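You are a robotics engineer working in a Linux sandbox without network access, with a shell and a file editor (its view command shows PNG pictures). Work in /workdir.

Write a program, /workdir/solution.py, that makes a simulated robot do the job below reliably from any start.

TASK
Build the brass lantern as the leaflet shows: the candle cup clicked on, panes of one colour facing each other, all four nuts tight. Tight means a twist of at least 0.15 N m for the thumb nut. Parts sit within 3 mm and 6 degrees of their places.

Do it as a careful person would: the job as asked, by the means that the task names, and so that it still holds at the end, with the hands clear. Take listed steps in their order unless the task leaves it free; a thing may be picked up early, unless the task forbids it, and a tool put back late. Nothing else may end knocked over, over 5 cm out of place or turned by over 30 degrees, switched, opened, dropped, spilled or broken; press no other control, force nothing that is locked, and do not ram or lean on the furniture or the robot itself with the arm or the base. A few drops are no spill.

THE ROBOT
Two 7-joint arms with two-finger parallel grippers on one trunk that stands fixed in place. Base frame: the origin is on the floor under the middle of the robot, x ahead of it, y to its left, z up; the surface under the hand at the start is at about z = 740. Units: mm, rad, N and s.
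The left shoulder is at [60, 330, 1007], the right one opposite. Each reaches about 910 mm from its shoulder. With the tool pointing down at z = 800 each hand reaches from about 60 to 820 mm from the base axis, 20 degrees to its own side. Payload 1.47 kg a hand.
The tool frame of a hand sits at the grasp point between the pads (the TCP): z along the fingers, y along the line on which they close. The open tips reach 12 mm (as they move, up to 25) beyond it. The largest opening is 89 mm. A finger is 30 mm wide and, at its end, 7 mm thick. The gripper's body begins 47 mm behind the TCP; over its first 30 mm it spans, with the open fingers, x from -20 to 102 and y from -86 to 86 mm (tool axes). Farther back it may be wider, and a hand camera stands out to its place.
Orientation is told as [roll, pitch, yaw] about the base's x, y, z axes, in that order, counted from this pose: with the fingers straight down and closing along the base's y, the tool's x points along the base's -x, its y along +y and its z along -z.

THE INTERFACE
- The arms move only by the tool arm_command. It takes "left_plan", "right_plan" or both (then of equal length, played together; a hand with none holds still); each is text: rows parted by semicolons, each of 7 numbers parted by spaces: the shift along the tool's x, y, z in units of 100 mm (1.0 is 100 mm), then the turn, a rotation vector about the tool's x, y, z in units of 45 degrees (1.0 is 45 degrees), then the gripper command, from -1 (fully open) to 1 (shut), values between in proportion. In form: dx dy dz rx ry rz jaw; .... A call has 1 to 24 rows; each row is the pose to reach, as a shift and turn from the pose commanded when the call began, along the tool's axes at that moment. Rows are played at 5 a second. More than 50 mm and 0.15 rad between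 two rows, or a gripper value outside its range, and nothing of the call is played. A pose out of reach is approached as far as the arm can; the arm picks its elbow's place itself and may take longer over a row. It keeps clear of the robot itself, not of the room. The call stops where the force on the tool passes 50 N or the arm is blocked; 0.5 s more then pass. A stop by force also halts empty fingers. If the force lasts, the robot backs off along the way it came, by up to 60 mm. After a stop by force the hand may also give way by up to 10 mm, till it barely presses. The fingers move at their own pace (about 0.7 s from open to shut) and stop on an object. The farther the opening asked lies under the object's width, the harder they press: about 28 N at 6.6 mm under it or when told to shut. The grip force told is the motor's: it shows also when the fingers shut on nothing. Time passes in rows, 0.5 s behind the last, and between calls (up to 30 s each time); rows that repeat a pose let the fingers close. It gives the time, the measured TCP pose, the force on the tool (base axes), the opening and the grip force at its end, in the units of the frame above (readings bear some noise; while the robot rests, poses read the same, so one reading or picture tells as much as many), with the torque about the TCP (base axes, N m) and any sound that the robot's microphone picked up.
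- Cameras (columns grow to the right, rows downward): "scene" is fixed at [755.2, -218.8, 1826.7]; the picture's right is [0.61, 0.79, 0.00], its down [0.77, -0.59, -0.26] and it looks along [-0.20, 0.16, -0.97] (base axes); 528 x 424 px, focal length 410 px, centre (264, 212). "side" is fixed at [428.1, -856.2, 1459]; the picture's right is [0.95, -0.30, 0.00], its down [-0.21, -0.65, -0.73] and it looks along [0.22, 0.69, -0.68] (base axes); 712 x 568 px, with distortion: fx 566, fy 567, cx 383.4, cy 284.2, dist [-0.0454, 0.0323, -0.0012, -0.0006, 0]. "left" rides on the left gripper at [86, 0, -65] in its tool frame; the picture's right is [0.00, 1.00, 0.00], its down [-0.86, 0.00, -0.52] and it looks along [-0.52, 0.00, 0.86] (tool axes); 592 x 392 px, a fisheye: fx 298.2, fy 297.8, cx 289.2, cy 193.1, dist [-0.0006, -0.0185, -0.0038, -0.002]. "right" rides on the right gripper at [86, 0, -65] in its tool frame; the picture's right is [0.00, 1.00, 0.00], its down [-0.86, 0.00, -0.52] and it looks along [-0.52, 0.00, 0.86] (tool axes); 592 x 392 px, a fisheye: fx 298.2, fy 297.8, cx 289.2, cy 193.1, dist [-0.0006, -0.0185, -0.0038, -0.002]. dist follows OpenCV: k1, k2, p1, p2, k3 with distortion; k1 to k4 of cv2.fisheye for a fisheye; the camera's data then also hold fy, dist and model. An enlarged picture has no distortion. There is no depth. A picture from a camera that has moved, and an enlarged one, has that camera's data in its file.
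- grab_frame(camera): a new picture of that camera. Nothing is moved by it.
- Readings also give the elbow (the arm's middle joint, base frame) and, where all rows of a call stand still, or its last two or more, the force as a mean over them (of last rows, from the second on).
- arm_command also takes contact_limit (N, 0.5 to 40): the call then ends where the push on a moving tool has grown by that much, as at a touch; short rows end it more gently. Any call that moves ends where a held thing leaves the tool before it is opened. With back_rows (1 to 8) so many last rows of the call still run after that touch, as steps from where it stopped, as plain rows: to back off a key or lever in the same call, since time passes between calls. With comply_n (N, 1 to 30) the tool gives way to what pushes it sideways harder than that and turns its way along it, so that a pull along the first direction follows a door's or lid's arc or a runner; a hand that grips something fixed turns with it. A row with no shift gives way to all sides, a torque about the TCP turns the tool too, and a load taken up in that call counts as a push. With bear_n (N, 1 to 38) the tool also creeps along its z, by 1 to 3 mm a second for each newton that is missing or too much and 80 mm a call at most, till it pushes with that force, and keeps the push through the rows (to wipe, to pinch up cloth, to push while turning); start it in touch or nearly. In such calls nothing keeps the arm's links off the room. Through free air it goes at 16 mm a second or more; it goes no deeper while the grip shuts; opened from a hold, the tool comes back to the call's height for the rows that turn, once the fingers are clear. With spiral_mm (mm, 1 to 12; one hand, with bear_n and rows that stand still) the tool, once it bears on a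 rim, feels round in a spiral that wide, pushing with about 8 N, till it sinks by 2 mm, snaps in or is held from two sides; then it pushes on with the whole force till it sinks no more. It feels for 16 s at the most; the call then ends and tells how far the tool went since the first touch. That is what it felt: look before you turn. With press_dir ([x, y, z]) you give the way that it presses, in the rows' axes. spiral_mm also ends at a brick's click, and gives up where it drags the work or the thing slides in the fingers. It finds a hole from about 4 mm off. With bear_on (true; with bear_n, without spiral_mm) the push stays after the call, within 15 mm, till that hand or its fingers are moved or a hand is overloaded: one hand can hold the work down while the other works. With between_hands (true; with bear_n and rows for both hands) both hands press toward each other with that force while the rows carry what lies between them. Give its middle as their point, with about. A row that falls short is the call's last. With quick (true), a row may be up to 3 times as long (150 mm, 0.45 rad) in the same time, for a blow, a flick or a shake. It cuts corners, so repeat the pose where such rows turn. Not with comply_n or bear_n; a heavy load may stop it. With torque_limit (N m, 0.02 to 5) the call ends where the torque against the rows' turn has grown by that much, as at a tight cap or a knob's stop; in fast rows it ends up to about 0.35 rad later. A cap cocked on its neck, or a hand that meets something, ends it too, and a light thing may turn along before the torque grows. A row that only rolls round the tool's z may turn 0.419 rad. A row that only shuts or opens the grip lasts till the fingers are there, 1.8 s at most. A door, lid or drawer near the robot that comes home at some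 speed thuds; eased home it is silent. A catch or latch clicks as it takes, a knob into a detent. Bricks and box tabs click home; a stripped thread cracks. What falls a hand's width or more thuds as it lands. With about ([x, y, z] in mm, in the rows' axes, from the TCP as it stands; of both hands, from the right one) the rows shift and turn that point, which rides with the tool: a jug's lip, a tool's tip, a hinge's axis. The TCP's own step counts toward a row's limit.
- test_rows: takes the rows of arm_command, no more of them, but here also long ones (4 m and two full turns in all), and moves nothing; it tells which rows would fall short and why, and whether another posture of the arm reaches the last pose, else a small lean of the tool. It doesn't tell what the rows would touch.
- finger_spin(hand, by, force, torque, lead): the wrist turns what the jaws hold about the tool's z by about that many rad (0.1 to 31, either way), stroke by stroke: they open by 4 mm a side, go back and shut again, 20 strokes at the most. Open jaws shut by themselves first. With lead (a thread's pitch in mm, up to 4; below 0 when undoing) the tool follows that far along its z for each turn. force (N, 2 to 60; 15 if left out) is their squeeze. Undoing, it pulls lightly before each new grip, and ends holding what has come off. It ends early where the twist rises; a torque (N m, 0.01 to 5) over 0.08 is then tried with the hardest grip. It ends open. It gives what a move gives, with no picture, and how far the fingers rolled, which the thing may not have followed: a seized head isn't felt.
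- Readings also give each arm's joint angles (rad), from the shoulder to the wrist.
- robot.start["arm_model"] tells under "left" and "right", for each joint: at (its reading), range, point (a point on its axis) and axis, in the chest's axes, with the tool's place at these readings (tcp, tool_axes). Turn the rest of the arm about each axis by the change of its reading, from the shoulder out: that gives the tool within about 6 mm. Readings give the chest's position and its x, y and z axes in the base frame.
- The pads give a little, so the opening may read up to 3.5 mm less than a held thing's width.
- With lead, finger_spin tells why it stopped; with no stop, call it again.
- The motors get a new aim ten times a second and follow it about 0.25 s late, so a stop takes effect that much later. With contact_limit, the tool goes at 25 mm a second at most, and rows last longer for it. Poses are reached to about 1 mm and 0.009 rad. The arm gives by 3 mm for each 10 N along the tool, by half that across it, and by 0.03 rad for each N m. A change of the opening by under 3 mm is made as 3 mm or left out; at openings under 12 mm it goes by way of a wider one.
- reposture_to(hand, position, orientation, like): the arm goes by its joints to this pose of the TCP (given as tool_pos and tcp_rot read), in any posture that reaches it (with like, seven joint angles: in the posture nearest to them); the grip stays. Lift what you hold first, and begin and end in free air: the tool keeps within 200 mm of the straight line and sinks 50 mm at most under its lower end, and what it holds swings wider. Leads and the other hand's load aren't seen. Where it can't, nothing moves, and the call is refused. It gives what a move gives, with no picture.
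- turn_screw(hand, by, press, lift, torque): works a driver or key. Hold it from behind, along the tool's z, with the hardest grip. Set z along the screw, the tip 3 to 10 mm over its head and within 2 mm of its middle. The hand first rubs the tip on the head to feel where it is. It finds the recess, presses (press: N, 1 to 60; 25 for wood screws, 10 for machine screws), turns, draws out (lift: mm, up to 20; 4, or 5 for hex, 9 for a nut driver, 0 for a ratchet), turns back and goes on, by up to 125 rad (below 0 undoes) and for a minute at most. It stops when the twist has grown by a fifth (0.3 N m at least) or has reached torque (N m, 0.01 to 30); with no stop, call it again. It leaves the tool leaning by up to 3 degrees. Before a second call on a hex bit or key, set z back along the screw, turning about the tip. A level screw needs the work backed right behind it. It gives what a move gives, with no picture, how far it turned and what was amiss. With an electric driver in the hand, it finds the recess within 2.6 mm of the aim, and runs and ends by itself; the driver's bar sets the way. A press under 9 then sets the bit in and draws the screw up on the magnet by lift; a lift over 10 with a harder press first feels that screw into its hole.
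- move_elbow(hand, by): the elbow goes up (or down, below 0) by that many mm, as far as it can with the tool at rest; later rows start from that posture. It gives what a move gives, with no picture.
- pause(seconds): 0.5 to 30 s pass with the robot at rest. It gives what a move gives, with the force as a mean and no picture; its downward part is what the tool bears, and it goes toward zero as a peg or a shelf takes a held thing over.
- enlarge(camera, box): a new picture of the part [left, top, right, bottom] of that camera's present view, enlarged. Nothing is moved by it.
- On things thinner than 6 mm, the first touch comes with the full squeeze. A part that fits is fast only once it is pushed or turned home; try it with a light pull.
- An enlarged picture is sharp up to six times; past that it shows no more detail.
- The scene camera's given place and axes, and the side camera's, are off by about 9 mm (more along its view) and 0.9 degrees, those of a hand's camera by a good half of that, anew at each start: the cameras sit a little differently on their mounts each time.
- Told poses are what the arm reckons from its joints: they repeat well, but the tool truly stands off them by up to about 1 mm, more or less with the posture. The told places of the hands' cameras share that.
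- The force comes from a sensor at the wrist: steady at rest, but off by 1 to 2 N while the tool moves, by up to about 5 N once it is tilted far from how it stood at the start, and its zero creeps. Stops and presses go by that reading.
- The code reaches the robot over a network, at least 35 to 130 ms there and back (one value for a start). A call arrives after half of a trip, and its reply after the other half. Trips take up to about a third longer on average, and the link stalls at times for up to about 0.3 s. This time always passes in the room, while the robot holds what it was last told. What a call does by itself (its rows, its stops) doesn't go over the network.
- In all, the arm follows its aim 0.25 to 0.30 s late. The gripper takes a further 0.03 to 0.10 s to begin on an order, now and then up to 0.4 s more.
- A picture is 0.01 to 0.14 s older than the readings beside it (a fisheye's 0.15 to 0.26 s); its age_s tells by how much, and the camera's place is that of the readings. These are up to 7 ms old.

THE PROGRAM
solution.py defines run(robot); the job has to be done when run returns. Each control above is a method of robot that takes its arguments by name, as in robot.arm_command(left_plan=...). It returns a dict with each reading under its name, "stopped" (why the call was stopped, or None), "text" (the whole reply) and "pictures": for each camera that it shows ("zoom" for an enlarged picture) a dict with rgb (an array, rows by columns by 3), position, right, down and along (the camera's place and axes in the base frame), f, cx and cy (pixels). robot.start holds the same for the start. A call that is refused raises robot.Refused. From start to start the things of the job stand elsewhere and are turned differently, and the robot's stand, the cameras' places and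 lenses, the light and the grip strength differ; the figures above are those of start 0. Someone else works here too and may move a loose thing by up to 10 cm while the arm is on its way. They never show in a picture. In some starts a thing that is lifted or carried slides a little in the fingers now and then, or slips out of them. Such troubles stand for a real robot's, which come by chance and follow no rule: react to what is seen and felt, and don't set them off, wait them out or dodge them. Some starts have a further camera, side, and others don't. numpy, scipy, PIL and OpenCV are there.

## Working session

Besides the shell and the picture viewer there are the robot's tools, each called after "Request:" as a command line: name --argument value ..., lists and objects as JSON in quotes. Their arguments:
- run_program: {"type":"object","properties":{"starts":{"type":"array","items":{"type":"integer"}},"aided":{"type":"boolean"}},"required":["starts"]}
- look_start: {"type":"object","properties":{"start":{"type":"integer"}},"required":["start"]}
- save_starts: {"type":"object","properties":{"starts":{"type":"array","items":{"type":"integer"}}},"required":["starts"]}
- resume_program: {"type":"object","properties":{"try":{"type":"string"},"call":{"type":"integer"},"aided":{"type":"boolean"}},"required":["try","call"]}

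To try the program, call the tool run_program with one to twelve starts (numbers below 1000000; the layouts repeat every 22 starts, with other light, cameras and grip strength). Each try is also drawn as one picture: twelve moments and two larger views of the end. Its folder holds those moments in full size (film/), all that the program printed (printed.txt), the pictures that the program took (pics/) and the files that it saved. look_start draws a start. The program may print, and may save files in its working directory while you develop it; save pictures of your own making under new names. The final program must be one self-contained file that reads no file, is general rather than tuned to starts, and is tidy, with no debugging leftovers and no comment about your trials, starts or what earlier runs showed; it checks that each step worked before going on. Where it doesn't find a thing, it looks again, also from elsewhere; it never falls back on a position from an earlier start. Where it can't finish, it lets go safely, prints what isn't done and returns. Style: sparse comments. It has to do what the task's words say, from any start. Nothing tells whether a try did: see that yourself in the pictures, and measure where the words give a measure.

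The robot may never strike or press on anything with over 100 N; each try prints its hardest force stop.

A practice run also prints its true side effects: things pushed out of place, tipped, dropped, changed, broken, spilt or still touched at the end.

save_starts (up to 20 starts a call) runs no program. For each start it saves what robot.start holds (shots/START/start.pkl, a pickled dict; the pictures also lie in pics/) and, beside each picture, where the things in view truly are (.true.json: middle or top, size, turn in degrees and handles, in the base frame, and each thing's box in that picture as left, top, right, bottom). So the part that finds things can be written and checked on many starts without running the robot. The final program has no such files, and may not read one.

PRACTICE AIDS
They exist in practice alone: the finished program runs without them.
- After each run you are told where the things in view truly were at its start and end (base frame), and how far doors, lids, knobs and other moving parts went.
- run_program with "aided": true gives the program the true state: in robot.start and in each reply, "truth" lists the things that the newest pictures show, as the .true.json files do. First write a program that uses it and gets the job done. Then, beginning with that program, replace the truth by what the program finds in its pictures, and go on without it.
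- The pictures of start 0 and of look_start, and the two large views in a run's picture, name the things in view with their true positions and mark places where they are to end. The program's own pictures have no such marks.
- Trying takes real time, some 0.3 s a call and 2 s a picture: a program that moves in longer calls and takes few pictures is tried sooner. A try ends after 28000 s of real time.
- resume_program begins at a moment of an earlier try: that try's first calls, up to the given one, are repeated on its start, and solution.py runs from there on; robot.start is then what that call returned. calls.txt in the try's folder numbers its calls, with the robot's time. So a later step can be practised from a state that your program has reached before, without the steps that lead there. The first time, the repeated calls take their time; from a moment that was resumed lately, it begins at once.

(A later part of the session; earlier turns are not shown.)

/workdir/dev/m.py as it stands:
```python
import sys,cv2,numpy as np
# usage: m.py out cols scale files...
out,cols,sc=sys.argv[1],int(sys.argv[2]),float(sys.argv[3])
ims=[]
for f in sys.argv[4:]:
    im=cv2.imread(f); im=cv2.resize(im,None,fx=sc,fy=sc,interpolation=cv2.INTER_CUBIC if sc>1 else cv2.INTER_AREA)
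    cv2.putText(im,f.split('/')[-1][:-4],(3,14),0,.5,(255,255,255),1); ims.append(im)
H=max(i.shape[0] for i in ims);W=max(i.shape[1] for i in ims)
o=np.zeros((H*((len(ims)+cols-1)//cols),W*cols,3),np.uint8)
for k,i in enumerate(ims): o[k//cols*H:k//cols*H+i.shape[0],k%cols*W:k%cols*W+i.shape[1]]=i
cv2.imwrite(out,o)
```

```bash
cd /workdir; grep "inspect\|MISHAP\|register" runs/022_start45/log.txt | head -50 | cut -c1-260; grep "    P" runs/022_start45/log.txt | head -24 | cut -c1-100
```

```text
  inspect [543.0, -155.0, 764.0] [('cup', '', 0.82, 0.44, 't1'), ('nut', '', 0.8, 0.46, 't14')] truth d[-1.1, -0.1, 2.3] yaw 163.0 tilt 0 z[749.0, 776.0]
  inspect [674.0, -495.0, 755.0] [('nut', '', 0.77, 0.59, 't90'), ('cup', '', 0.41, 0.18, 't91')] 
  inspect [529.0, -343.0, 764.0] [('nut', '', 0.72, 0.55, 't90')] 
  inspect [567.0, -512.0, 755.0] [('nut', '', 0.67, 0.56, 't90'), ('cup', '', 0.41, 0.15, 't90')] 
  inspect [533.0, -270.0, 768.0] [('cup', '', 0.5, 0.25, 't89')] truth d[-10.8, -114.7, 5.6] yaw 163.0 tilt 0 z[749.0, 776.0]
  inspect [900.0, -283.0, 758.0] [('cup', '', 0.42, 0.22, 't92')] truth d[356.2, -127.9, -4.4] yaw 163.0 tilt 0 z[749.0, 776.0]
  inspect [894.0, -340.0, 761.0] [('cup', '', 0.38, 0.14, 't90')] truth d[349.5, -185.3, -1.5] yaw 163.0 tilt 0 z[749.0, 776.0]
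  register post 127.0s
  inspect [534.0, -270.0, 767.0] [('cup', '', 0.49, 0.25, 't89')] truth d[-10.4, -114.8, 5.5] yaw 163.0 tilt 0 z[749.0, 776.0]
  inspect [901.0, -283.0, 758.0] [('cup', '', 0.45, 0.18, 't92'), ('cup', 'p', 0.43, 0.15, 't93')] truth d[356.8, -127.5, -4.3] yaw 163.0 tilt 0 z[749.0, 776.0]
  inspect [896.0, -343.0, 758.0] [('cup', 'p', 0.42, 0.04, 't144'), ('cup', 'p', 0.42, -0.0, 't145'), ('cup', '', 0.4, 0.12, 't90'), ('cup', 'p', 0.38, 0.08, 't90')] truth d[352.1, -187.7, -3.8] yaw 163.0 tilt 0 z[749.0, 776.0]
  inspect [531.0, 216.0, 768.0] [('cup', '', 0.36, 0.0, 't89')] truth d[-12.7, 370.5, 5.5] yaw 163.0 tilt 0 z[749.0, 776.0]
  inspect [875.0, -301.0, 758.0] [('cup', '', 0.29, 0.17, 't91')] truth d[331.3, -146.5, -3.5] yaw 163.0 tilt 0 z[749.0, 776.0]
  inspect [521.0, 163.0, 765.0] [('cup', '', 0.29, 0.14, 't93')] truth d[-22.9, 318.4, 3.0] yaw 163.0 tilt 0 z[749.0, 776.0]
  register post 128.4s
  inspect [538.0, -268.0, 767.0] [('cup', '', 0.5, 0.28, 't91')] truth d[-5.8, -113.5, 5.0] yaw 163.0 tilt 0 z[749.0, 776.0]
  inspect [894.0, -340.0, 760.0] [('cup', '', 0.39, 0.14, 't90')] truth d[350.3, -184.5, -2.0] yaw 163.0 tilt 0 z[749.0, 776.0]
  inspect [900.0, -283.0, 758.0] [('cup', '', 0.39, 0.2, 't92'), ('cup', 'p', 0.19, -0.11, 't151'), ('cup', 'p', 0.16, -0.06, 't149')] truth d[356.3, -127.7, -4.3] yaw 163.0 tilt 0 z[749.0, 776.0]
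  inspect [532.0, 223.0, 768.0] [('cup', '', 0.35, 0.0, 't90')] truth d[-11.9, 378.0, 5.6] yaw 163.0 tilt 0 z[749.0, 776.0]
  register post 102.5s
MISHAP 225 try 1 test
  inspect [697.0, -191.0, 767.0] [('cup', '', 0.79, 0.16, 't90')] truth d[152.9, -35.7, 5.4] yaw 163.0 tilt 0 z[749.0, 776.0]
  inspect [645.0, 190.0, 752.0] [('panel', '', 0.76, 0.66, 't89'), ('panel', 'p', 0.7, 0.59, 't89'), ('panel', 'p', 0.7, 0.59, 't89'), ('panel', 'p', 0.7, 0.61, 't89'), ('panel', 'p', 0.7, 0.59, 't89'), ('panel', 'p', 0.7, 0.62, 't91'), ('panel', 'p', 0.7, 0.6
  inspect [616.0, -37.0, 758.0] [('cup', '', 0.37, 0.14, 't90')] truth d[71.9, 118.3, -4.0] yaw 163.0 tilt 0 z[749.0, 776.0]
  register post 91.4s
MISHAP 262 try 1 the panel had to be pushed free
  inspect [645.0, 192.0, 751.0] [('panel', '', 0.78, 0.57, 't91'), ('panel', 'p', 0.73, 0.53, 't90'), ('panel', 'p', 0.73, 0.53, 't90'), ('panel', 'p', 0.73, 0.53, 't90'), ('panel', 'p', 0.72, 0.52, 't90'), ('panel', 'p', 0.72, 0.53, 't90'), ('panel', 'p', 0.7
  inspect [707.0, -192.0, 768.0] [('cup', '', 0.52, 0.09, 't90')] truth d[162.7, -37.4, 6.0] yaw 163.0 tilt 0 z[749.0, 776.0]
  inspect [687.0, -230.0, 768.0] [('cup', '', 0.4, 0.11, 't90')] truth d[143.1, -74.8, 5.8] yaw 163.0 tilt 0 z[749.0, 776.0]
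  inspect [797.0, -122.0, 759.0] [('cup', '', 0.37, 0.0, 't90')] truth d[252.9, 33.0, -3.2] yaw 163.0 tilt 0 z[749.0, 776.0]
  inspect [526.0, 227.0, 769.0] [('cup', '', 0.32, 0.36, 't103')] truth d[-17.9, 381.7, 7.0] yaw 163.0 tilt 0 z[749.0, 776.0]
  register post 105.4s
MISHAP 314 try 1 the panel had to be pushed free
  inspect [645.0, 194.0, 751.0] [('panel', '', 0.78, 0.57, 't90'), ('panel', 'p', 0.72, 0.53, 't90'), ('panel', 'p', 0.72, 0.53, 't90'), ('panel', 'p', 0.72, 0.53, 't90'), ('panel', 'p', 0.72, 0.53, 't90'), ('panel', 'p', 0.72, 0.53, 't90'), ('panel', 'p', 0.7
  inspect [683.0, -187.0, 767.0] [('cup', '', 0.48, 0.09, 't90')] truth d[139.0, -32.2, 5.1] yaw 163.0 tilt 0 z[749.0, 776.0]
  inspect [675.0, -109.0, 759.0] [('cup', '', 0.33, 0.09, 't91')] truth d[131.5, 45.5, -2.6] yaw 163.0 tilt 0 z[749.0, 776.0]
  inspect [525.0, 216.0, 766.0] [('cup', '', 0.31, 0.36, 't103')] truth d[-18.9, 370.5, 4.3] yaw 163.0 tilt 0 z[749.0, 776.0]
  register post 93.0s
MISHAP 361 try 1 the panel had to be pushed free
  inspect [645.0, 196.0, 751.0] [('panel', '', 0.79, 0.52, 't90'), ('panel', 'p', 0.72, 0.48, 't90'), ('panel', 'p', 0.72, 0.48, 't90'), ('panel', 'p', 0.72, 0.48, 't90'), ('panel', 'p', 0.72, 0.48, 't90'), ('panel', 'p', 0.72, 0.48, 't90'), ('panel', 'p', 0.7
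  inspect [707.0, -192.0, 768.0] [('cup', '', 0.56, 0.24, 't90')] truth d[162.7, -37.3, 5.8] yaw 163.0 tilt 0 z[749.0, 776.0]
  inspect [672.0, -105.0, 759.0] [('cup', '', 0.4, 0.11, 't91')] truth d[127.9, 49.6, -2.6] yaw 163.0 tilt 0 z[749.0, 776.0]
  inspect [526.0, 230.0, 768.0] [('cup', '', 0.32, 0.29, 't103')] truth d[-17.9, 385.4, 6.2] yaw 163.0 tilt 0 z[749.0, 776.0]
  register post 97.5s
MISHAP 406 try 2 the panel had to be pushed free
  inspect [645.0, 194.0, 752.0] [('panel', '', 0.78, 0.53, 't89'), ('panel', 'p', 0.71, 0.49, 't91'), ('panel', 'p', 0.71, 0.49, 't91'), ('panel', 'p', 0.71, 0.43, 't91'), ('panel', 'p', 0.71, 0.43, 't91'), ('panel', 'p', 0.71, 0.43, 't91'), ('panel', 'p', 0.7
  inspect [671.0, -178.0, 769.0] [('cup', '', 0.63, 0.07, 't90')] truth d[126.6, -23.2, 6.7] yaw 163.0 tilt 0 z[749.0, 776.0]
  inspect [679.0, -105.0, 760.0] [('cup', '', 0.55, 0.05, 't90')] truth d[135.3, 50.3, -2.5] yaw 163.0 tilt 0 z[749.0, 776.0]
  inspect [697.0, -202.0, 768.0] [('cup', '', 0.43, 0.14, 't90')] truth d[153.5, -46.7, 5.7] yaw 163.0 tilt 0 z[749.0, 776.0]
  register post 90.5s
    P board wood  [643.5, -309.2, 762.5] 0.97 tilt 0 
    P rack wood  [644.5, 251.7, 751.5] 0.65 tilt 0 
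    P foot brass  [690.8, -3.5, 816.1] 0.70 tilt 0 truth d[-1.2, 0.5, 0.1] yaw 44.0 tilt 0 z[740.0, 
    P roof brass  [680.8, -356.8, 787.2] 0.76 tilt 0 truth d[-1.2, 0.2, 1.2] yaw -113.0 tilt 0 z[749
    P post dark  [718.6, -243.4, 804.7] 0.82 tilt 0 truth d[-1.4, -0.4, 0.7] yaw -90.0 tilt 0 z[749.
    P post dark  [648.9, -243.3, 805.0] 0.81 tilt 0 truth d[-1.1, -0.3, 1.0] yaw -90.0 tilt 0 z[749.
    P post dark  [719.1, -177.3, 803.8] 0.79 tilt 0 truth d[-0.9, -0.3, -0.2] yaw -90.0 tilt 0 z[749
    P post dark  [649.2, -176.3, 803.5] 0.77 tilt 0 truth d[-0.8, 0.7, -0.5] yaw -90.0 tilt 0 z[749.
    P candle white  [604.2, -162.6, 779.2] 0.91 tilt 1 truth d[-0.8, 0.4, 0.2] yaw 134.0 tilt 0 z[74
    P pane blue  [614.1, 313.0, 785.0] 0.73 tilt 0 truth d[-1.9, 0.0, 0.0] yaw -93.0 tilt 3 z[749.0,
    P pane blue  [746.0, 307.4, 785.0] 0.73 tilt 0 truth d[1.0, 0.4, 0.0] yaw -93.0 tilt 3 z[749.0, 
    P pane orange  [548.2, 315.8, 785.0] 0.82 tilt 0 truth d[1.2, -0.2, 0.0] yaw -93.0 tilt 3 z[749.
    P pane orange  [680.1, 310.2, 785.0] 0.63 tilt 0 truth d[1.1, 0.2, 0.0] yaw -93.0 tilt 3 z[749.0
    P panel brass  [609.0, 193.1, 767.0] 0.62 tilt 0 truth d[0.0, 0.1, 0.0] yaw -93.0 tilt 0 z[749.0
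    P panel brass  [740.9, 187.5, 767.0] 0.61 tilt 0 truth d[-0.1, 0.5, 0.0] yaw -93.0 tilt 0 z[749.
    P panel brass  [543.1, 195.9, 767.0] 0.61 tilt 0 truth d[-0.9, -0.1, 0.0] yaw -93.0 tilt 0 z[749
    P panel brass  [672.5, 182.7, 766.9] 0.60 tilt 2 truth d[-2.5, -7.3, -0.1] yaw -93.0 tilt 0 z[74
    P nut brass  [541.5, -154.1, 768.6] 0.46 tilt 14 
    P nut brass  [674.2, -495.3, 754.5] 0.59 tilt 90 
    P nut brass  [528.7, -343.1, 764.1] 0.55 tilt 90 
    P nut brass  [567.3, -511.5, 755.0] 0.56 tilt 90 
    P board wood  [644.1, -309.2, 762.5] 0.78 tilt 0 
    P rack wood  [644.5, 251.7, 751.5] 0.49 tilt 0 
    P foot brass  [690.7, -3.6, 816.4] 0.70 tilt 0 truth d[-1.3, 0.4, 0.4] yaw 44.0 tilt 0 z[740.0, 
```

```bash
cd /workdir; ls runs/022_start45/*inspect* | tr '\n' ' ' | sed 's/runs.022_start45.//g' | cut -c1-700; R=runs/022_start45; F=($(ls $R/*inspect*)); python3 dev/m.py v/a.jpg 2 0.62 ${F[0]} ${F[1]} ${F[4]} ${F[5]} ${F[18]} ${F[24]} runs/022_start53/d046_inspect.jpg $(ls runs/022_start53/*inspect* | sed -n 6p) 2>&1 | tail -1; ls runs/022_start53/*inspect* | head -3
```

```text
d037_inspect.jpg d044_inspect.jpg d053_inspect.jpg d060_inspect.jpg d067_inspect.jpg d074_inspect.jpg d081_inspect.jpg d117_inspect.jpg d124_inspect.jpg d131_inspect.jpg d140_inspect.jpg d147_inspect.jpg d156_inspect.jpg d191_inspect.jpg d198_inspect.jpg d205_inspect.jpg d214_inspect.jpg d241_inspect.jpg d251_inspect.jpg d258_inspect.jpg d280_inspect.jpg d287_inspect.jpg d294_inspect.jpg d301_inspect.jpg d310_inspect.jpg d332_inspect.jpg d340_inspect.jpg d347_inspect.jpg d357_inspect.jpg d379_inspect.jpg d386_inspect.jpg d393_inspect.jpg d402_inspect.jpg d423_inspect.jpg d431_inspect.jpg d438_inspect.jpg d445_inspect.jpg d469_inspect.jpg d476_inspect.jpg d483_inspect.jpg d490_inspect.jpg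 d49

runs/022_start53/d035_inspect.jpg
runs/022_start53/d042_inspect.jpg
runs/022_start53/d051_inspect.jpg
```

```bash
cd /workdir; R=runs/022_start45; python3 dev/m.py v/a.jpg 2 0.7 $R/d{037,044,067,074,310,241}_inspect.jpg runs/022_start53/d035_inspect.jpg $(ls runs/022_start53/*inspect* | sed -n 6p); grep -n ">> back" -B32 runs/022_start53/log.txt | head -40| grep -v "  #\|    P [^p]\|P post\|P pane " | cut -c1-250
```

```text
992-=== saved reg442 call 442 time 1265.7 real 1284 cpu 190 rss 412
993-  lantern [736.2, -8.7, 740.0] R[-0.1, -0.1, 83.3] score 0.60 step [0.0, -0.2, -0.2] [-0.13, 0.05, 0.04] truth d[-0.1, 0.4, 0.1] yaw 173.0 tilt 0 z[740.0, 892.0]
999-  inspect [652.0, 181.0, 751.0] [('panel', '', 0.83, 0.27, 't90'), ('panel', 'p', 0.79, 0.24, 't91'), ('panel', 'p', 0.79, 0.23, 't91'), ('panel', 'p', 0.79, 0.23, 't90'), ('panel', 'p', 0.79, 0.22, 't90'), ('panel', 'p', 0.79, 0.23, 't91'), ('pa
1000-  register post 44.6s
1014-    P panel brass  [681.1, 179.4, 767.1] 0.54 tilt 0 truth d[0.1, -0.6, 0.1] yaw -87.0 tilt 0 z[749.0, 785.0]
1015-    P panel brass  [548.9, 171.8, 766.6] 0.48 tilt 1 truth d[-0.1, -0.2, -0.4] yaw -87.0 tilt 0 z[749.0, 785.0]
1016-    P panel brass  [746.7, 183.5, 767.0] 0.51 tilt 2 truth d[-0.3, -0.5, -0.0] yaw -87.0 tilt 0 z[749.0, 785.0]
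1022-    missing [('panel', 'brass', 1)]
1023:>> back
--
2523-  feel -> 4.896579350086222 1.7s
2526-  set_aside -> None 17.3s
2527-  plan left panel [680.7, 486.1, 742.7] None 0.0s
2528-  plan left panel [680.7, 486.1, 742.7] None 0.0s
```

View /workdir/v/a.jpg

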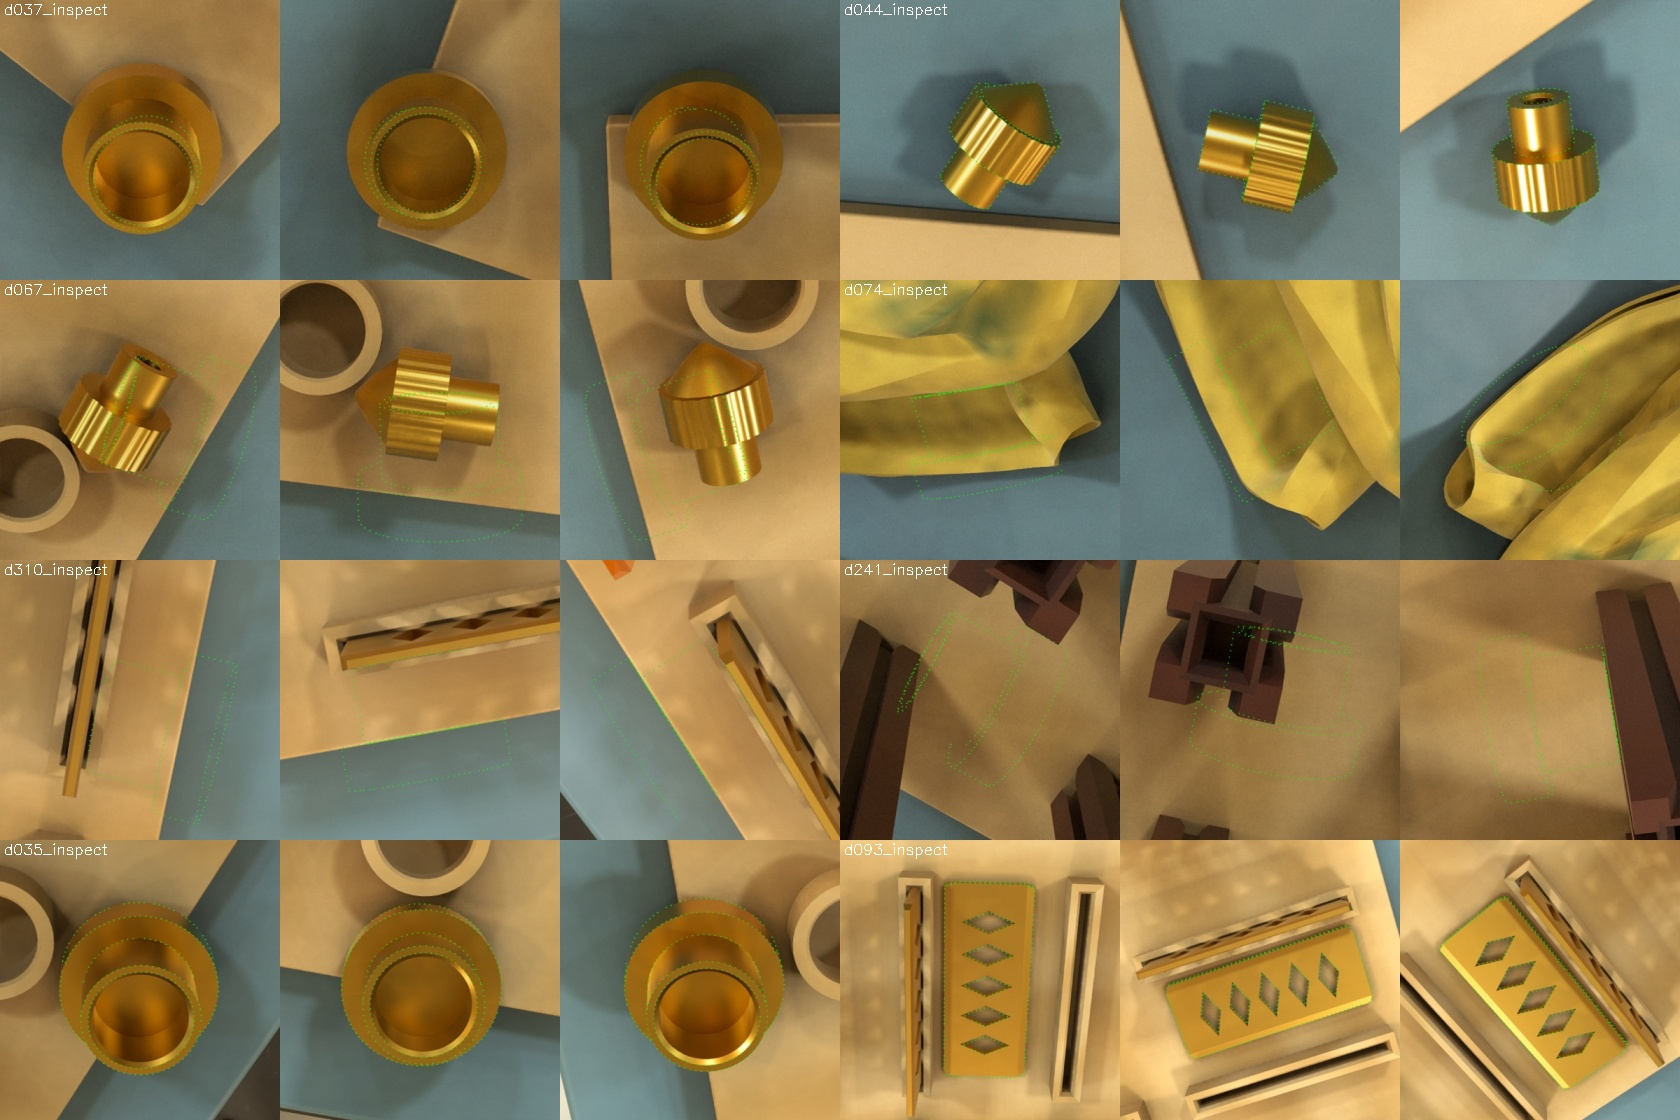

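```bash
cd /workdir; grep -n "MISHAP\|INJ" runs/020_start49/log.txt | cut -c1-120 | tail -22; grep "    P panel" runs/020_start49/log.txt | grep -v "tilt [0-4] t" | tail -16 | cut -c1-130; grep "P rack" runs/020_start49/log.txt | tail -1;  grep "contact_limit': 8" runs/020_start49/log.txt | cut -c1-160
```

```text
207:MISHAP 101 try 3 the fingers missed the cup
255:MISHAP 118 try 4 the fingers missed the cup
303:MISHAP 135 try 5 the fingers missed the cup
347:MISHAP 148 try 6 the cup is not where it was
708:  INJECTED drop of panel [656.2, 116.9, 842.6]
711:MISHAP 354 try 1 the panel slipped out of the fingers
759:MISHAP 370 try 2 the fingers met something beside the panel
805:MISHAP 384 try 3 the fingers met something beside the panel
852:MISHAP 399 try 4 the fingers met something beside the panel
966:MISHAP 433 try 1 the panel had to be pushed free
1019:MISHAP 446 try 2 the panel had to be pushed free
1073:MISHAP 460 try 3 the panel had to be pushed free
1130:MISHAP 477 try 4 the panel had to be pushed free
1178:MISHAP 486 try 5 the panel can't be gripped or pushed
1226:MISHAP 495 try 6 the panel can't be gripped or pushed
1274:MISHAP 504 try 7 the panel can't be gripped or pushed
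1322:MISHAP 513 try 8 the panel can't be gripped or pushed
1370:MISHAP 522 try 9 the panel can't be gripped or pushed
1418:MISHAP 531 try 10 the panel can't be gripped or pushed
1466:MISHAP 540 try 11 the panel can't be gripped or pushed
1514:MISHAP 549 try 12 the panel can't be gripped or pushed
1562:MISHAP 558 try 13 the panel can't be gripped or pushed
    P panel brass  [656.3, 146.3, 752.3] 0.76 tilt 90 truth d[0.3, 0.3, 1.3] yaw -75.0 tilt 90 z[749.0, 752.0]
    P panel brass  [656.5, 146.4, 752.6] 0.62 tilt 90 truth d[0.5, 0.4, 1.6] yaw -75.0 tilt 90 z[749.0, 752.0]
    P panel brass propped [656.8, 146.4, 753.8] 0.58 tilt 112 truth d[0.8, 0.4, 2.8] yaw -75.0 tilt 90 z[749.0, 752.0]
    P panel brass  [653.8, 165.8, 752.5] 0.67 tilt 90 truth d[0.8, 0.8, 1.5] yaw -78.0 tilt 90 z[749.0, 752.0]
    P panel brass  [657.0, 183.8, 752.4] 0.70 tilt 90 truth d[1.0, 0.8, 1.4] yaw -79.0 tilt 90 z[749.0, 752.0]
    P panel brass  [653.4, 202.1, 752.4] 0.71 tilt 91 truth d[0.4, 0.1, 1.4] yaw -80.0 tilt 90 z[749.0, 752.0]
    P panel brass  [650.1, 221.2, 752.2] 0.70 tilt 91 truth d[0.1, 0.2, 1.2] yaw -80.0 tilt 90 z[749.0, 752.0]
    P panel brass propped [650.2, 221.3, 752.6] 0.64 tilt 89 truth d[0.2, 0.3, 1.6] yaw -80.0 tilt 90 z[749.0, 752.0]
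    P panel brass  [650.1, 221.4, 752.6] 0.58 tilt 90 truth d[0.1, 0.4, 1.6] yaw -80.0 tilt 90 z[749.0, 752.0]
    P panel brass propped [650.2, 221.5, 752.8] 0.53 tilt 89 truth d[0.2, 0.5, 1.8] yaw -80.0 tilt 90 z[749.0, 752.0]
    P panel brass  [650.0, 221.7, 752.6] 0.47 tilt 91 truth d[0.0, 0.7, 1.6] yaw -80.0 tilt 90 z[749.0, 752.0]
    P panel brass propped [650.1, 221.5, 752.5] 0.41 tilt 90 truth d[0.1, 0.5, 1.5] yaw -80.0 tilt 90 z[749.0, 752.0]
    P panel brass  [650.1, 221.6, 752.2] 0.35 tilt 91 truth d[0.1, 0.6, 1.2] yaw -80.0 tilt 90 z[749.0, 752.0]
    P panel brass propped [650.1, 221.7, 752.5] 0.29 tilt 90 truth d[0.1, 0.7, 1.5] yaw -80.0 tilt 90 z[749.0, 752.0]
    P panel brass  [650.1, 221.6, 752.3] 0.24 tilt 90 truth d[0.1, 0.6, 1.3] yaw -80.0 tilt 90 z[749.0, 752.0]
    P panel brass propped [647.8, 235.3, 752.9] 0.45 tilt 89 truth d[-2.2, 14.3, 1.9] yaw -80.0 tilt 90 z[749.0, 752.0]
    P rack wood  [653.3, 257.9, 751.5] 0.64 tilt 0 
  #432 1062s/1259 l arm_c n6 {'contact_limit': 8} -> [666.1, 108.0, 765.5] F[-0.2, -0.1, -0.3] T[0.01, -0.04, 0.01] op0.0/19.4 q[0.8, 1.0, -0.7, 1.4, 0.7, 1.0, 
  #445 1102s/1300 l arm_c n6 {'contact_limit': 8} -> [647.3, 132.5, 774.4] F[-1.0, -0.5, 1.6] T[0.02, -0.06, 0.01] op0.0/15.9 q[1.0, 1.0, -0.9, 1.5, 0.8, 1.1, -
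  #459 1144s/1346 l arm_c n6 {'contact_limit': 8} -> [663.1, 152.7, 774.7] F[-0.2, -0.4, -0.1] T[0.03, -0.08, 0.01] op0.0/19.3 q[0.9, 1.0, -0.9, 1.5, 0.9, 1.1, 
  #476 1195s/1398 l arm_c n6 {'contact_limit': 8} -> [660.4, 164.0, 776.3] F[-0.3, -0.7, -0.1] T[0.06, -0.08, 0.01] op0.0/17.4 q[0.8, 0.9, -0.6, 1.5, 0.6, 1.0, 
```

```bash
cd /workdir; ls; wc src/*.py; cat src/a_base.py src/b_shape.py src/c_parts.py
```

```text
__pycache__
dev
pics
runs
shots
solution.py
src
src_v020
start0
v
    83    250   1925 src/a_base.py
    82    496   3997 src/b_shape.py
   138    858   5951 src/c_parts.py
   216   1292  11049 src/d_fit.py
   238   1384  11292 src/e_hand.py
   316   2071  16632 src/f_find.py
   200   1563  11183 src/g_plan.py
   885   5293  45781 src/h_job.py
  2158  13207 107810 total
"""Builds the brass lantern: cup, candle, posts, pierced panels, panes, roof, thumb nuts."""
from collections import namedtuple
from contextlib import suppress
from copy import copy
from functools import lru_cache
from itertools import product, takewhile

import cv2
import numpy as np
from numpy.linalg import inv, norm
from scipy.ndimage import gaussian_filter, map_coordinates, maximum_filter1d
from scipy.optimize import least_squares
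from scipy.spatial import ConvexHull, cKDTree
from scipy.spatial.distance import cdist
from scipy.spatial.transform import Rotation

TABLE = 740.0
BOARD = 749.0
X, Y, Z = np.eye(3)
DEG = np.pi / 180
RANDOM = np.random.default_rng(0)


# ---------------------------------------------------------------- geometry

def rot(vector):
    return Rotation.from_rotvec(vector).as_matrix()


def rotvec(R):
    return Rotation.from_matrix(R[:3, :3]).as_rotvec()


def frame(p=(0, 0, 0), R=np.eye(3)):
    T = np.eye(4)
    T[:3, :3], T[:3, 3] = R, p
    return T


def rigid(T):
    u, _, vt = np.linalg.svd(T[:3, :3])
    return frame(T[:3, 3], u @ vt)


def shift(x=0.0, y=0.0, z=0.0):
    return frame((x, y, z))


def turn(axis, angle):
    return frame(R=rot(axis * angle))


def apply(T, points):
    return np.asarray(points, float) @ T[:3, :3].T + T[:3, 3]


def unit(v):
    return v / (norm(v, axis=-1, keepdims=True) + 1e-12)


def dot(a, b):
    return (a * b).sum(-1)


def wrap(angle, period=2 * np.pi):
    return (angle + period / 2) % period - period / 2


def heading(v):
    return np.arctan2(v[1], v[0])


def upright(T, height=0.0):
    """The pose without its tilt, taken out about the point at that height."""
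    return frame(apply(T, height * Z) - height * Z) @ turn(Z, heading(T[:3, 0]))


def between(a, b):
    """The shortest rotation vector that takes direction a to direction b."""
    axis = np.cross(a, b)
    return unit(axis) * np.arctan2(norm(axis), a @ b)


# ---------------------------------------------------------------- shapes

class Shape:
    """Convex solids for hiding and clearance, and points on edges for fitting to pictures."""

    def __init__(self, spacing=1.5):
        self.spacing = spacing
        self.solids, self.rows = [], []

    def line(self, a, b, left, right=None, smooth=False):
        a, b = np.asarray(a, float), np.asarray(b, float)
        count = int(norm(b - a) / self.spacing + 0.8)
        for t in (np.arange(count) + 0.5) / count:
            self.rows.append([*(a + (b - a) * t), *unit(b - a), *left, *(left if right is None else right), smooth])

    def loop(self, points, normal):
        for a, b in zip(points, np.roll(points, -1, 0)):
            self.line(a, b, normal)

    def stack(self, levels, edges=True):
        """A solid through a pile of polygons, each counter-clockwise seen from the next."""
        levels = np.asarray(levels, float)
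        axis = unit(np.cross(levels[0, 1] - levels[0, 0], levels[0, 2] - levels[0, 1]))
        along = np.roll(levels, -1, 1) - levels
        faces = unit(np.cross(along[:-1], levels[1:] - levels[:-1]))
        count = levels.shape[1]
        for low, high, sides in zip(levels, levels[1:], faces):
            if (high[0] - low[0]) @ axis > 0.01:
                step = max(1, count // 16)
                normals = np.vstack([sides[::step], -axis, axis])
                corners = np.vstack([low[::step], high[::step]])
                self.solids.append((normals, (np.vstack([low, high]) @ normals.T).max(0), corners))
        if edges:
            caps = np.concatenate([np.tile(-axis, (1, count, 1)), faces, np.tile(axis, (1, count, 1))])
            for i, level in enumerate(levels):
                for j in range(count):
                    under, over = caps[i, j], caps[i + 1, j]
                    self.line(level[j], level[j] + along[i, j], under, over, under @ over > 0.9)
                    if i < len(faces):
                        beside = faces[i, j - 1]
                        self.line(level[j], levels[i + 1, j], beside, over, beside @ over > 0.8)
        return self

    def lathe(self, profile, sides=32, at=(0, 0), edges=True):
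        return self.stack([polygon(r, z, sides, at) for r, z in profile], edges)

    def box(self, low, high, edges=False):
        (a, b, c), (d, e, f) = np.minimum(low, high), np.maximum(low, high)
        return self.stack([[(a, b, z), (d, b, z), (d, e, z), (a, e, z)] for z in (c, f)], edges)

    def done(self):
        rows = np.array(self.rows, float).reshape(-1, 13)
        self.points, self.tangents, self.left, self.right = (rows[:, i:i + 3] for i in (0, 3, 6, 9))
        self.smooth = rows[:, 12] > 0
        self.corners = np.vstack([solid[2] for solid in self.solids])
        halves = np.vstack([(c + np.roll(c, k, 0)) / 2 for _, _, c in self.solids for k in (1, len(c) // 2)])
        self.hull = np.vstack([self.corners, halves, self.points[::4]])
        self.middle = (self.corners.min(0) + self.corners.max(0)) / 2
        self.radius = norm(self.corners - self.middle, axis=1).max()
        return self

    def hides(self, eye, points):
        hidden = np.zeros(len(points), bool)
        for normals, offsets, _ in self.solids:
            gap = offsets - 0.15 - normals @ eye
            rate = (points - eye) @ normals.T
            with np.errstate(divide="ignore", invalid="ignore"):
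                t = gap / rate
            enter = np.where(rate < 0, t, 0).max(1)
            hidden |= np.maximum(enter, 0) < np.minimum(np.where(rate > 0, t, 1).min(1), 1)
        return hidden

    def distance(self, points):
        return np.min([(points @ normals.T - offsets).max(1) for normals, offsets, _ in self.solids], 0)


def polygon(r, z, sides=32, at=(0, 0)):
    angles = (np.arange(sides) + 0.5) * 2 * np.pi / sides
    r = r / np.cos(np.pi / sides) if sides == 4 else r
    return np.c_[at[0] + r * np.cos(angles), at[1] + r * np.sin(angles), np.full(sides, z)]


RODS = np.array([(50, 50), (50, -50), (-50, 50), (-50, -50)], float)
RING, PEGS = (-85, 72), list(product((5, 75), (67, 133)))
HOLDERS = [(x, y) for x in (-99, -33, 33, 99) for y in (-60, 60)]
FLOOR_Z, POST_TOP_Z, ROOF_TOP_Z, ROD_TOP_Z = 24.0, 134.0, 137.0, 152.0


def foot_shape():
    shape = Shape(2).lathe([(69.9, 3.2), (69.9, 9.2)], 4).lathe([(68.1, 12.1), (63, FLOOR_Z)], 4)
    shape.box((-60, -60, 0), (60, 60, 12))
    for at in RODS:
        shape.lathe([(3, FLOOR_Z), (3, 131.8)], 4, at).lathe([(3, 131.8), (3, 150.4), (2, ROD_TOP_Z)], 16, at)
    return shape.lathe([(4, FLOOR_Z), (4, 31.8), (2.8, 33)], 16).done()


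def cup_shape():
    shape = Shape().lathe([(19, 0), (19, 10)]).lathe([(13.5, 10), (13.5, 27)])
    shape.loop(polygon(11.9, 27), Z)
    return shape.done()


def post_shape():
    shape = Shape().lathe([(9, 0), (9, 110)], 4, edges=False)
    for quarter in range(4):
        R = rot(Z * quarter * np.pi / 2)
        shape.line(R @ [9, 9, 0], R @ [9, 9, 110], R @ X, R @ Y)
        for side in (1, -1):
            shape.line(R @ [9, 2 * side, 5], R @ [9, 2 * side, 105], R @ X)
        for z, out in ((0, -Z), (110, Z)):
            shape.line(R @ [5.5, -3.75, z], R @ [5.5, 3.75, z], out)
            shape.line(R @ [4.45, -4.45, z], R @ [4.45, 4.45, z], out)
            for side in (1, -1):
                mouth = R @ [9, 3.75 * side, z]
                shape.line(mouth, R @ [9, 9 * side, z], R @ X, out)
                shape.line(mouth, R @ [9, 2 * side, z] - 5 * out, R @ X)
                shape.line(mouth, R @ [5.5, 3.75 * side, z], out)
    return shape.done()


def sheet_shape(height, pierced):
    outline = [(-42.5, 0), (42.5, 0), (44, 5), (44, height - 5),
               (42.5, height), (-42.5, height), (-44, height - 5), (-44, 5)]
    shape = Shape(2).stack([[(x, y, z) for x, z in outline] for y in (1.5, -1.5)])
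    for x in np.arange(-28, 29, 14) if pierced else ():
        for y in (1.5, -1.5):
            shape.loop(np.array([(x - 4.5, y, 18), (x, y, 8), (x + 4.5, y, 18), (x, y, 28)]), unit(y * Y))
    return shape.done()


def roof_shape():
    shape = Shape(2).lathe([(64, 0), (64, 3)], 4)
    for at in RODS:
        shape.loop(polygon(4, 3, 16, at), Z)
    shape.lathe([(34, 3), (33.5, 20), (30, 30), (23, 38), (11, 45)], 16, edges=False)
    return shape.lathe([(12, 45), (12, 67.3), (6, 72), (0.5, 74)]).done()


def nut_shape():
    shape = Shape().lathe([(7.4, 0), (7.4, 12)]).lathe([(12.4, 12), (12.4, 24)]).lathe([(11, 24), (1, 33)])
    shape.loop(polygon(3.8, 0, 16), -Z)
    return shape.done()


def board_shape():
    shape = Shape(3).box((-125, -160, 0), (125, 160, 9), edges=True).lathe([(14.5, 9), (14.5, 22)], 16, RING)
    shape.loop(polygon(11, 22, 16, RING), Z)
    for at in PEGS:
        shape.lathe([(3, 9), (3, 45)], 4, at, edges=False)
    return shape.done()


def rack_shape():
    shape = Shape(4).box((-125, -125, 0), (125, 125, 9), edges=True)
    for x, y in HOLDERS:
        shape.box((x - 6, y - 49, 9), (x + 6, y + 49, 23), edges=True)
    return shape.done()


SHAPES = {
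    "foot": foot_shape(), "cup": cup_shape(), "post": post_shape(), "roof": roof_shape(),
    "candle": Shape().lathe([(8.5, 0), (10.5, 2), (10.5, 58), (8.5, 60)]).done(),
    "panel": sheet_shape(36, True), "pane": sheet_shape(72, False),
    "nut": nut_shape(), "board": board_shape(), "rack": rack_shape(),
    "wick": Shape(0.3).lathe([(0.8, 60.5), (0.8, 66)], 8).done(),
    "thread": Shape(0.5).lathe([(3, ROOF_TOP_Z), (3, 150.4), (2, ROD_TOP_Z)], 16).done(),
}


def merged(items):
    """One shape out of several (shape, pose) pairs."""
    whole = Shape()
    whole.rows = np.vstack([np.c_[apply(T, s.points), np.hstack([v @ T[:3, :3].T for v in (s.tangents, s.left, s.right)]),
                                  s.smooth] for s, T in items])
    for shape, T in items:
        for normals, offsets, corners in shape.solids:
            turned = normals @ T[:3, :3].T
            whole.solids.append((turned, offsets + turned @ T[:3, 3], apply(T, corners)))
    return whole.done()


def tip_depth(opening):
    """How far the fingertips reach beyond the TCP."""
    return np.sqrt(55 ** 2 - (opening / 2 - 9) ** 2) - 29.9


@lru_cache(maxsize=None)
def gripper_shape(opening):
    shape, tip, y = Shape(), tip_depth(opening), opening / 2
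    for side in (1, -1):
        shape.box((-15, side * y, tip - 38), (15, side * (y + 7), tip))
        shape.box((-9, side * y, tip - 38), (9, side * (y + 13), tip - 9))
        link = [(y + 1, tip - 37), (y + 16, tip - 38), (51 + 0.8 * y, tip - 60 - 0.4 * y),
                (51 + 0.8 * y, tip - 74 - 0.3 * y), (45, -92), (min(y + 1, 22), -47)]
        shape.stack([[(x, side * v, z) for v, z in link[::-side]] for x in (-16, 16)], edges=False)
    shape.stack([[(-x, -51, z), (x, -51, z), (x, 51, z), (-x, 51, z)] for x, z in ((38, -155), (24, -47))], edges=False)
    shape.lathe([(95, -300), (95, -215), (48, -190), (48, -155)], 8, edges=False)
    for half, outline in ((15, [(72, -78), (97, -64), (108, -88), (88, -102)]),
                          (6, [(32, -114), (78, -86), (84, -96), (32, -128)])):
        shape.stack([[(x, v, z) for x, z in outline] for v in (-half, half)], edges=False)
    return shape.done()


@lru_cache(maxsize=None)
def finger_shape(opening):
    """What of the gripper can hide things from its own camera."""
    shape = Shape()
    shape.solids = gripper_shape(opening).solids[:7]
    return shape.done()


def finger_outline():
    """The edges of the wide open fingers that their camera sees against the room."""
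    shape, y = Shape(0.7).box((-1, -1, -1), (1, 1, 1)), 44.42
    for side in (1, -1):
        for line in (((15, y + 6.9, 2), (15, y + 6.9, 8)), ((15, y + 2, 9.7), (15, y + 5.5, 9.7)),
                     ((-10, y, 10.5), (10, y, 10.5)), ((-15.1, y, -20), (-15.1, y, 7))):
            shape.line(*np.array(line) * [1, side, 1], X)
    shape.done().radius = 50
    return shape
```

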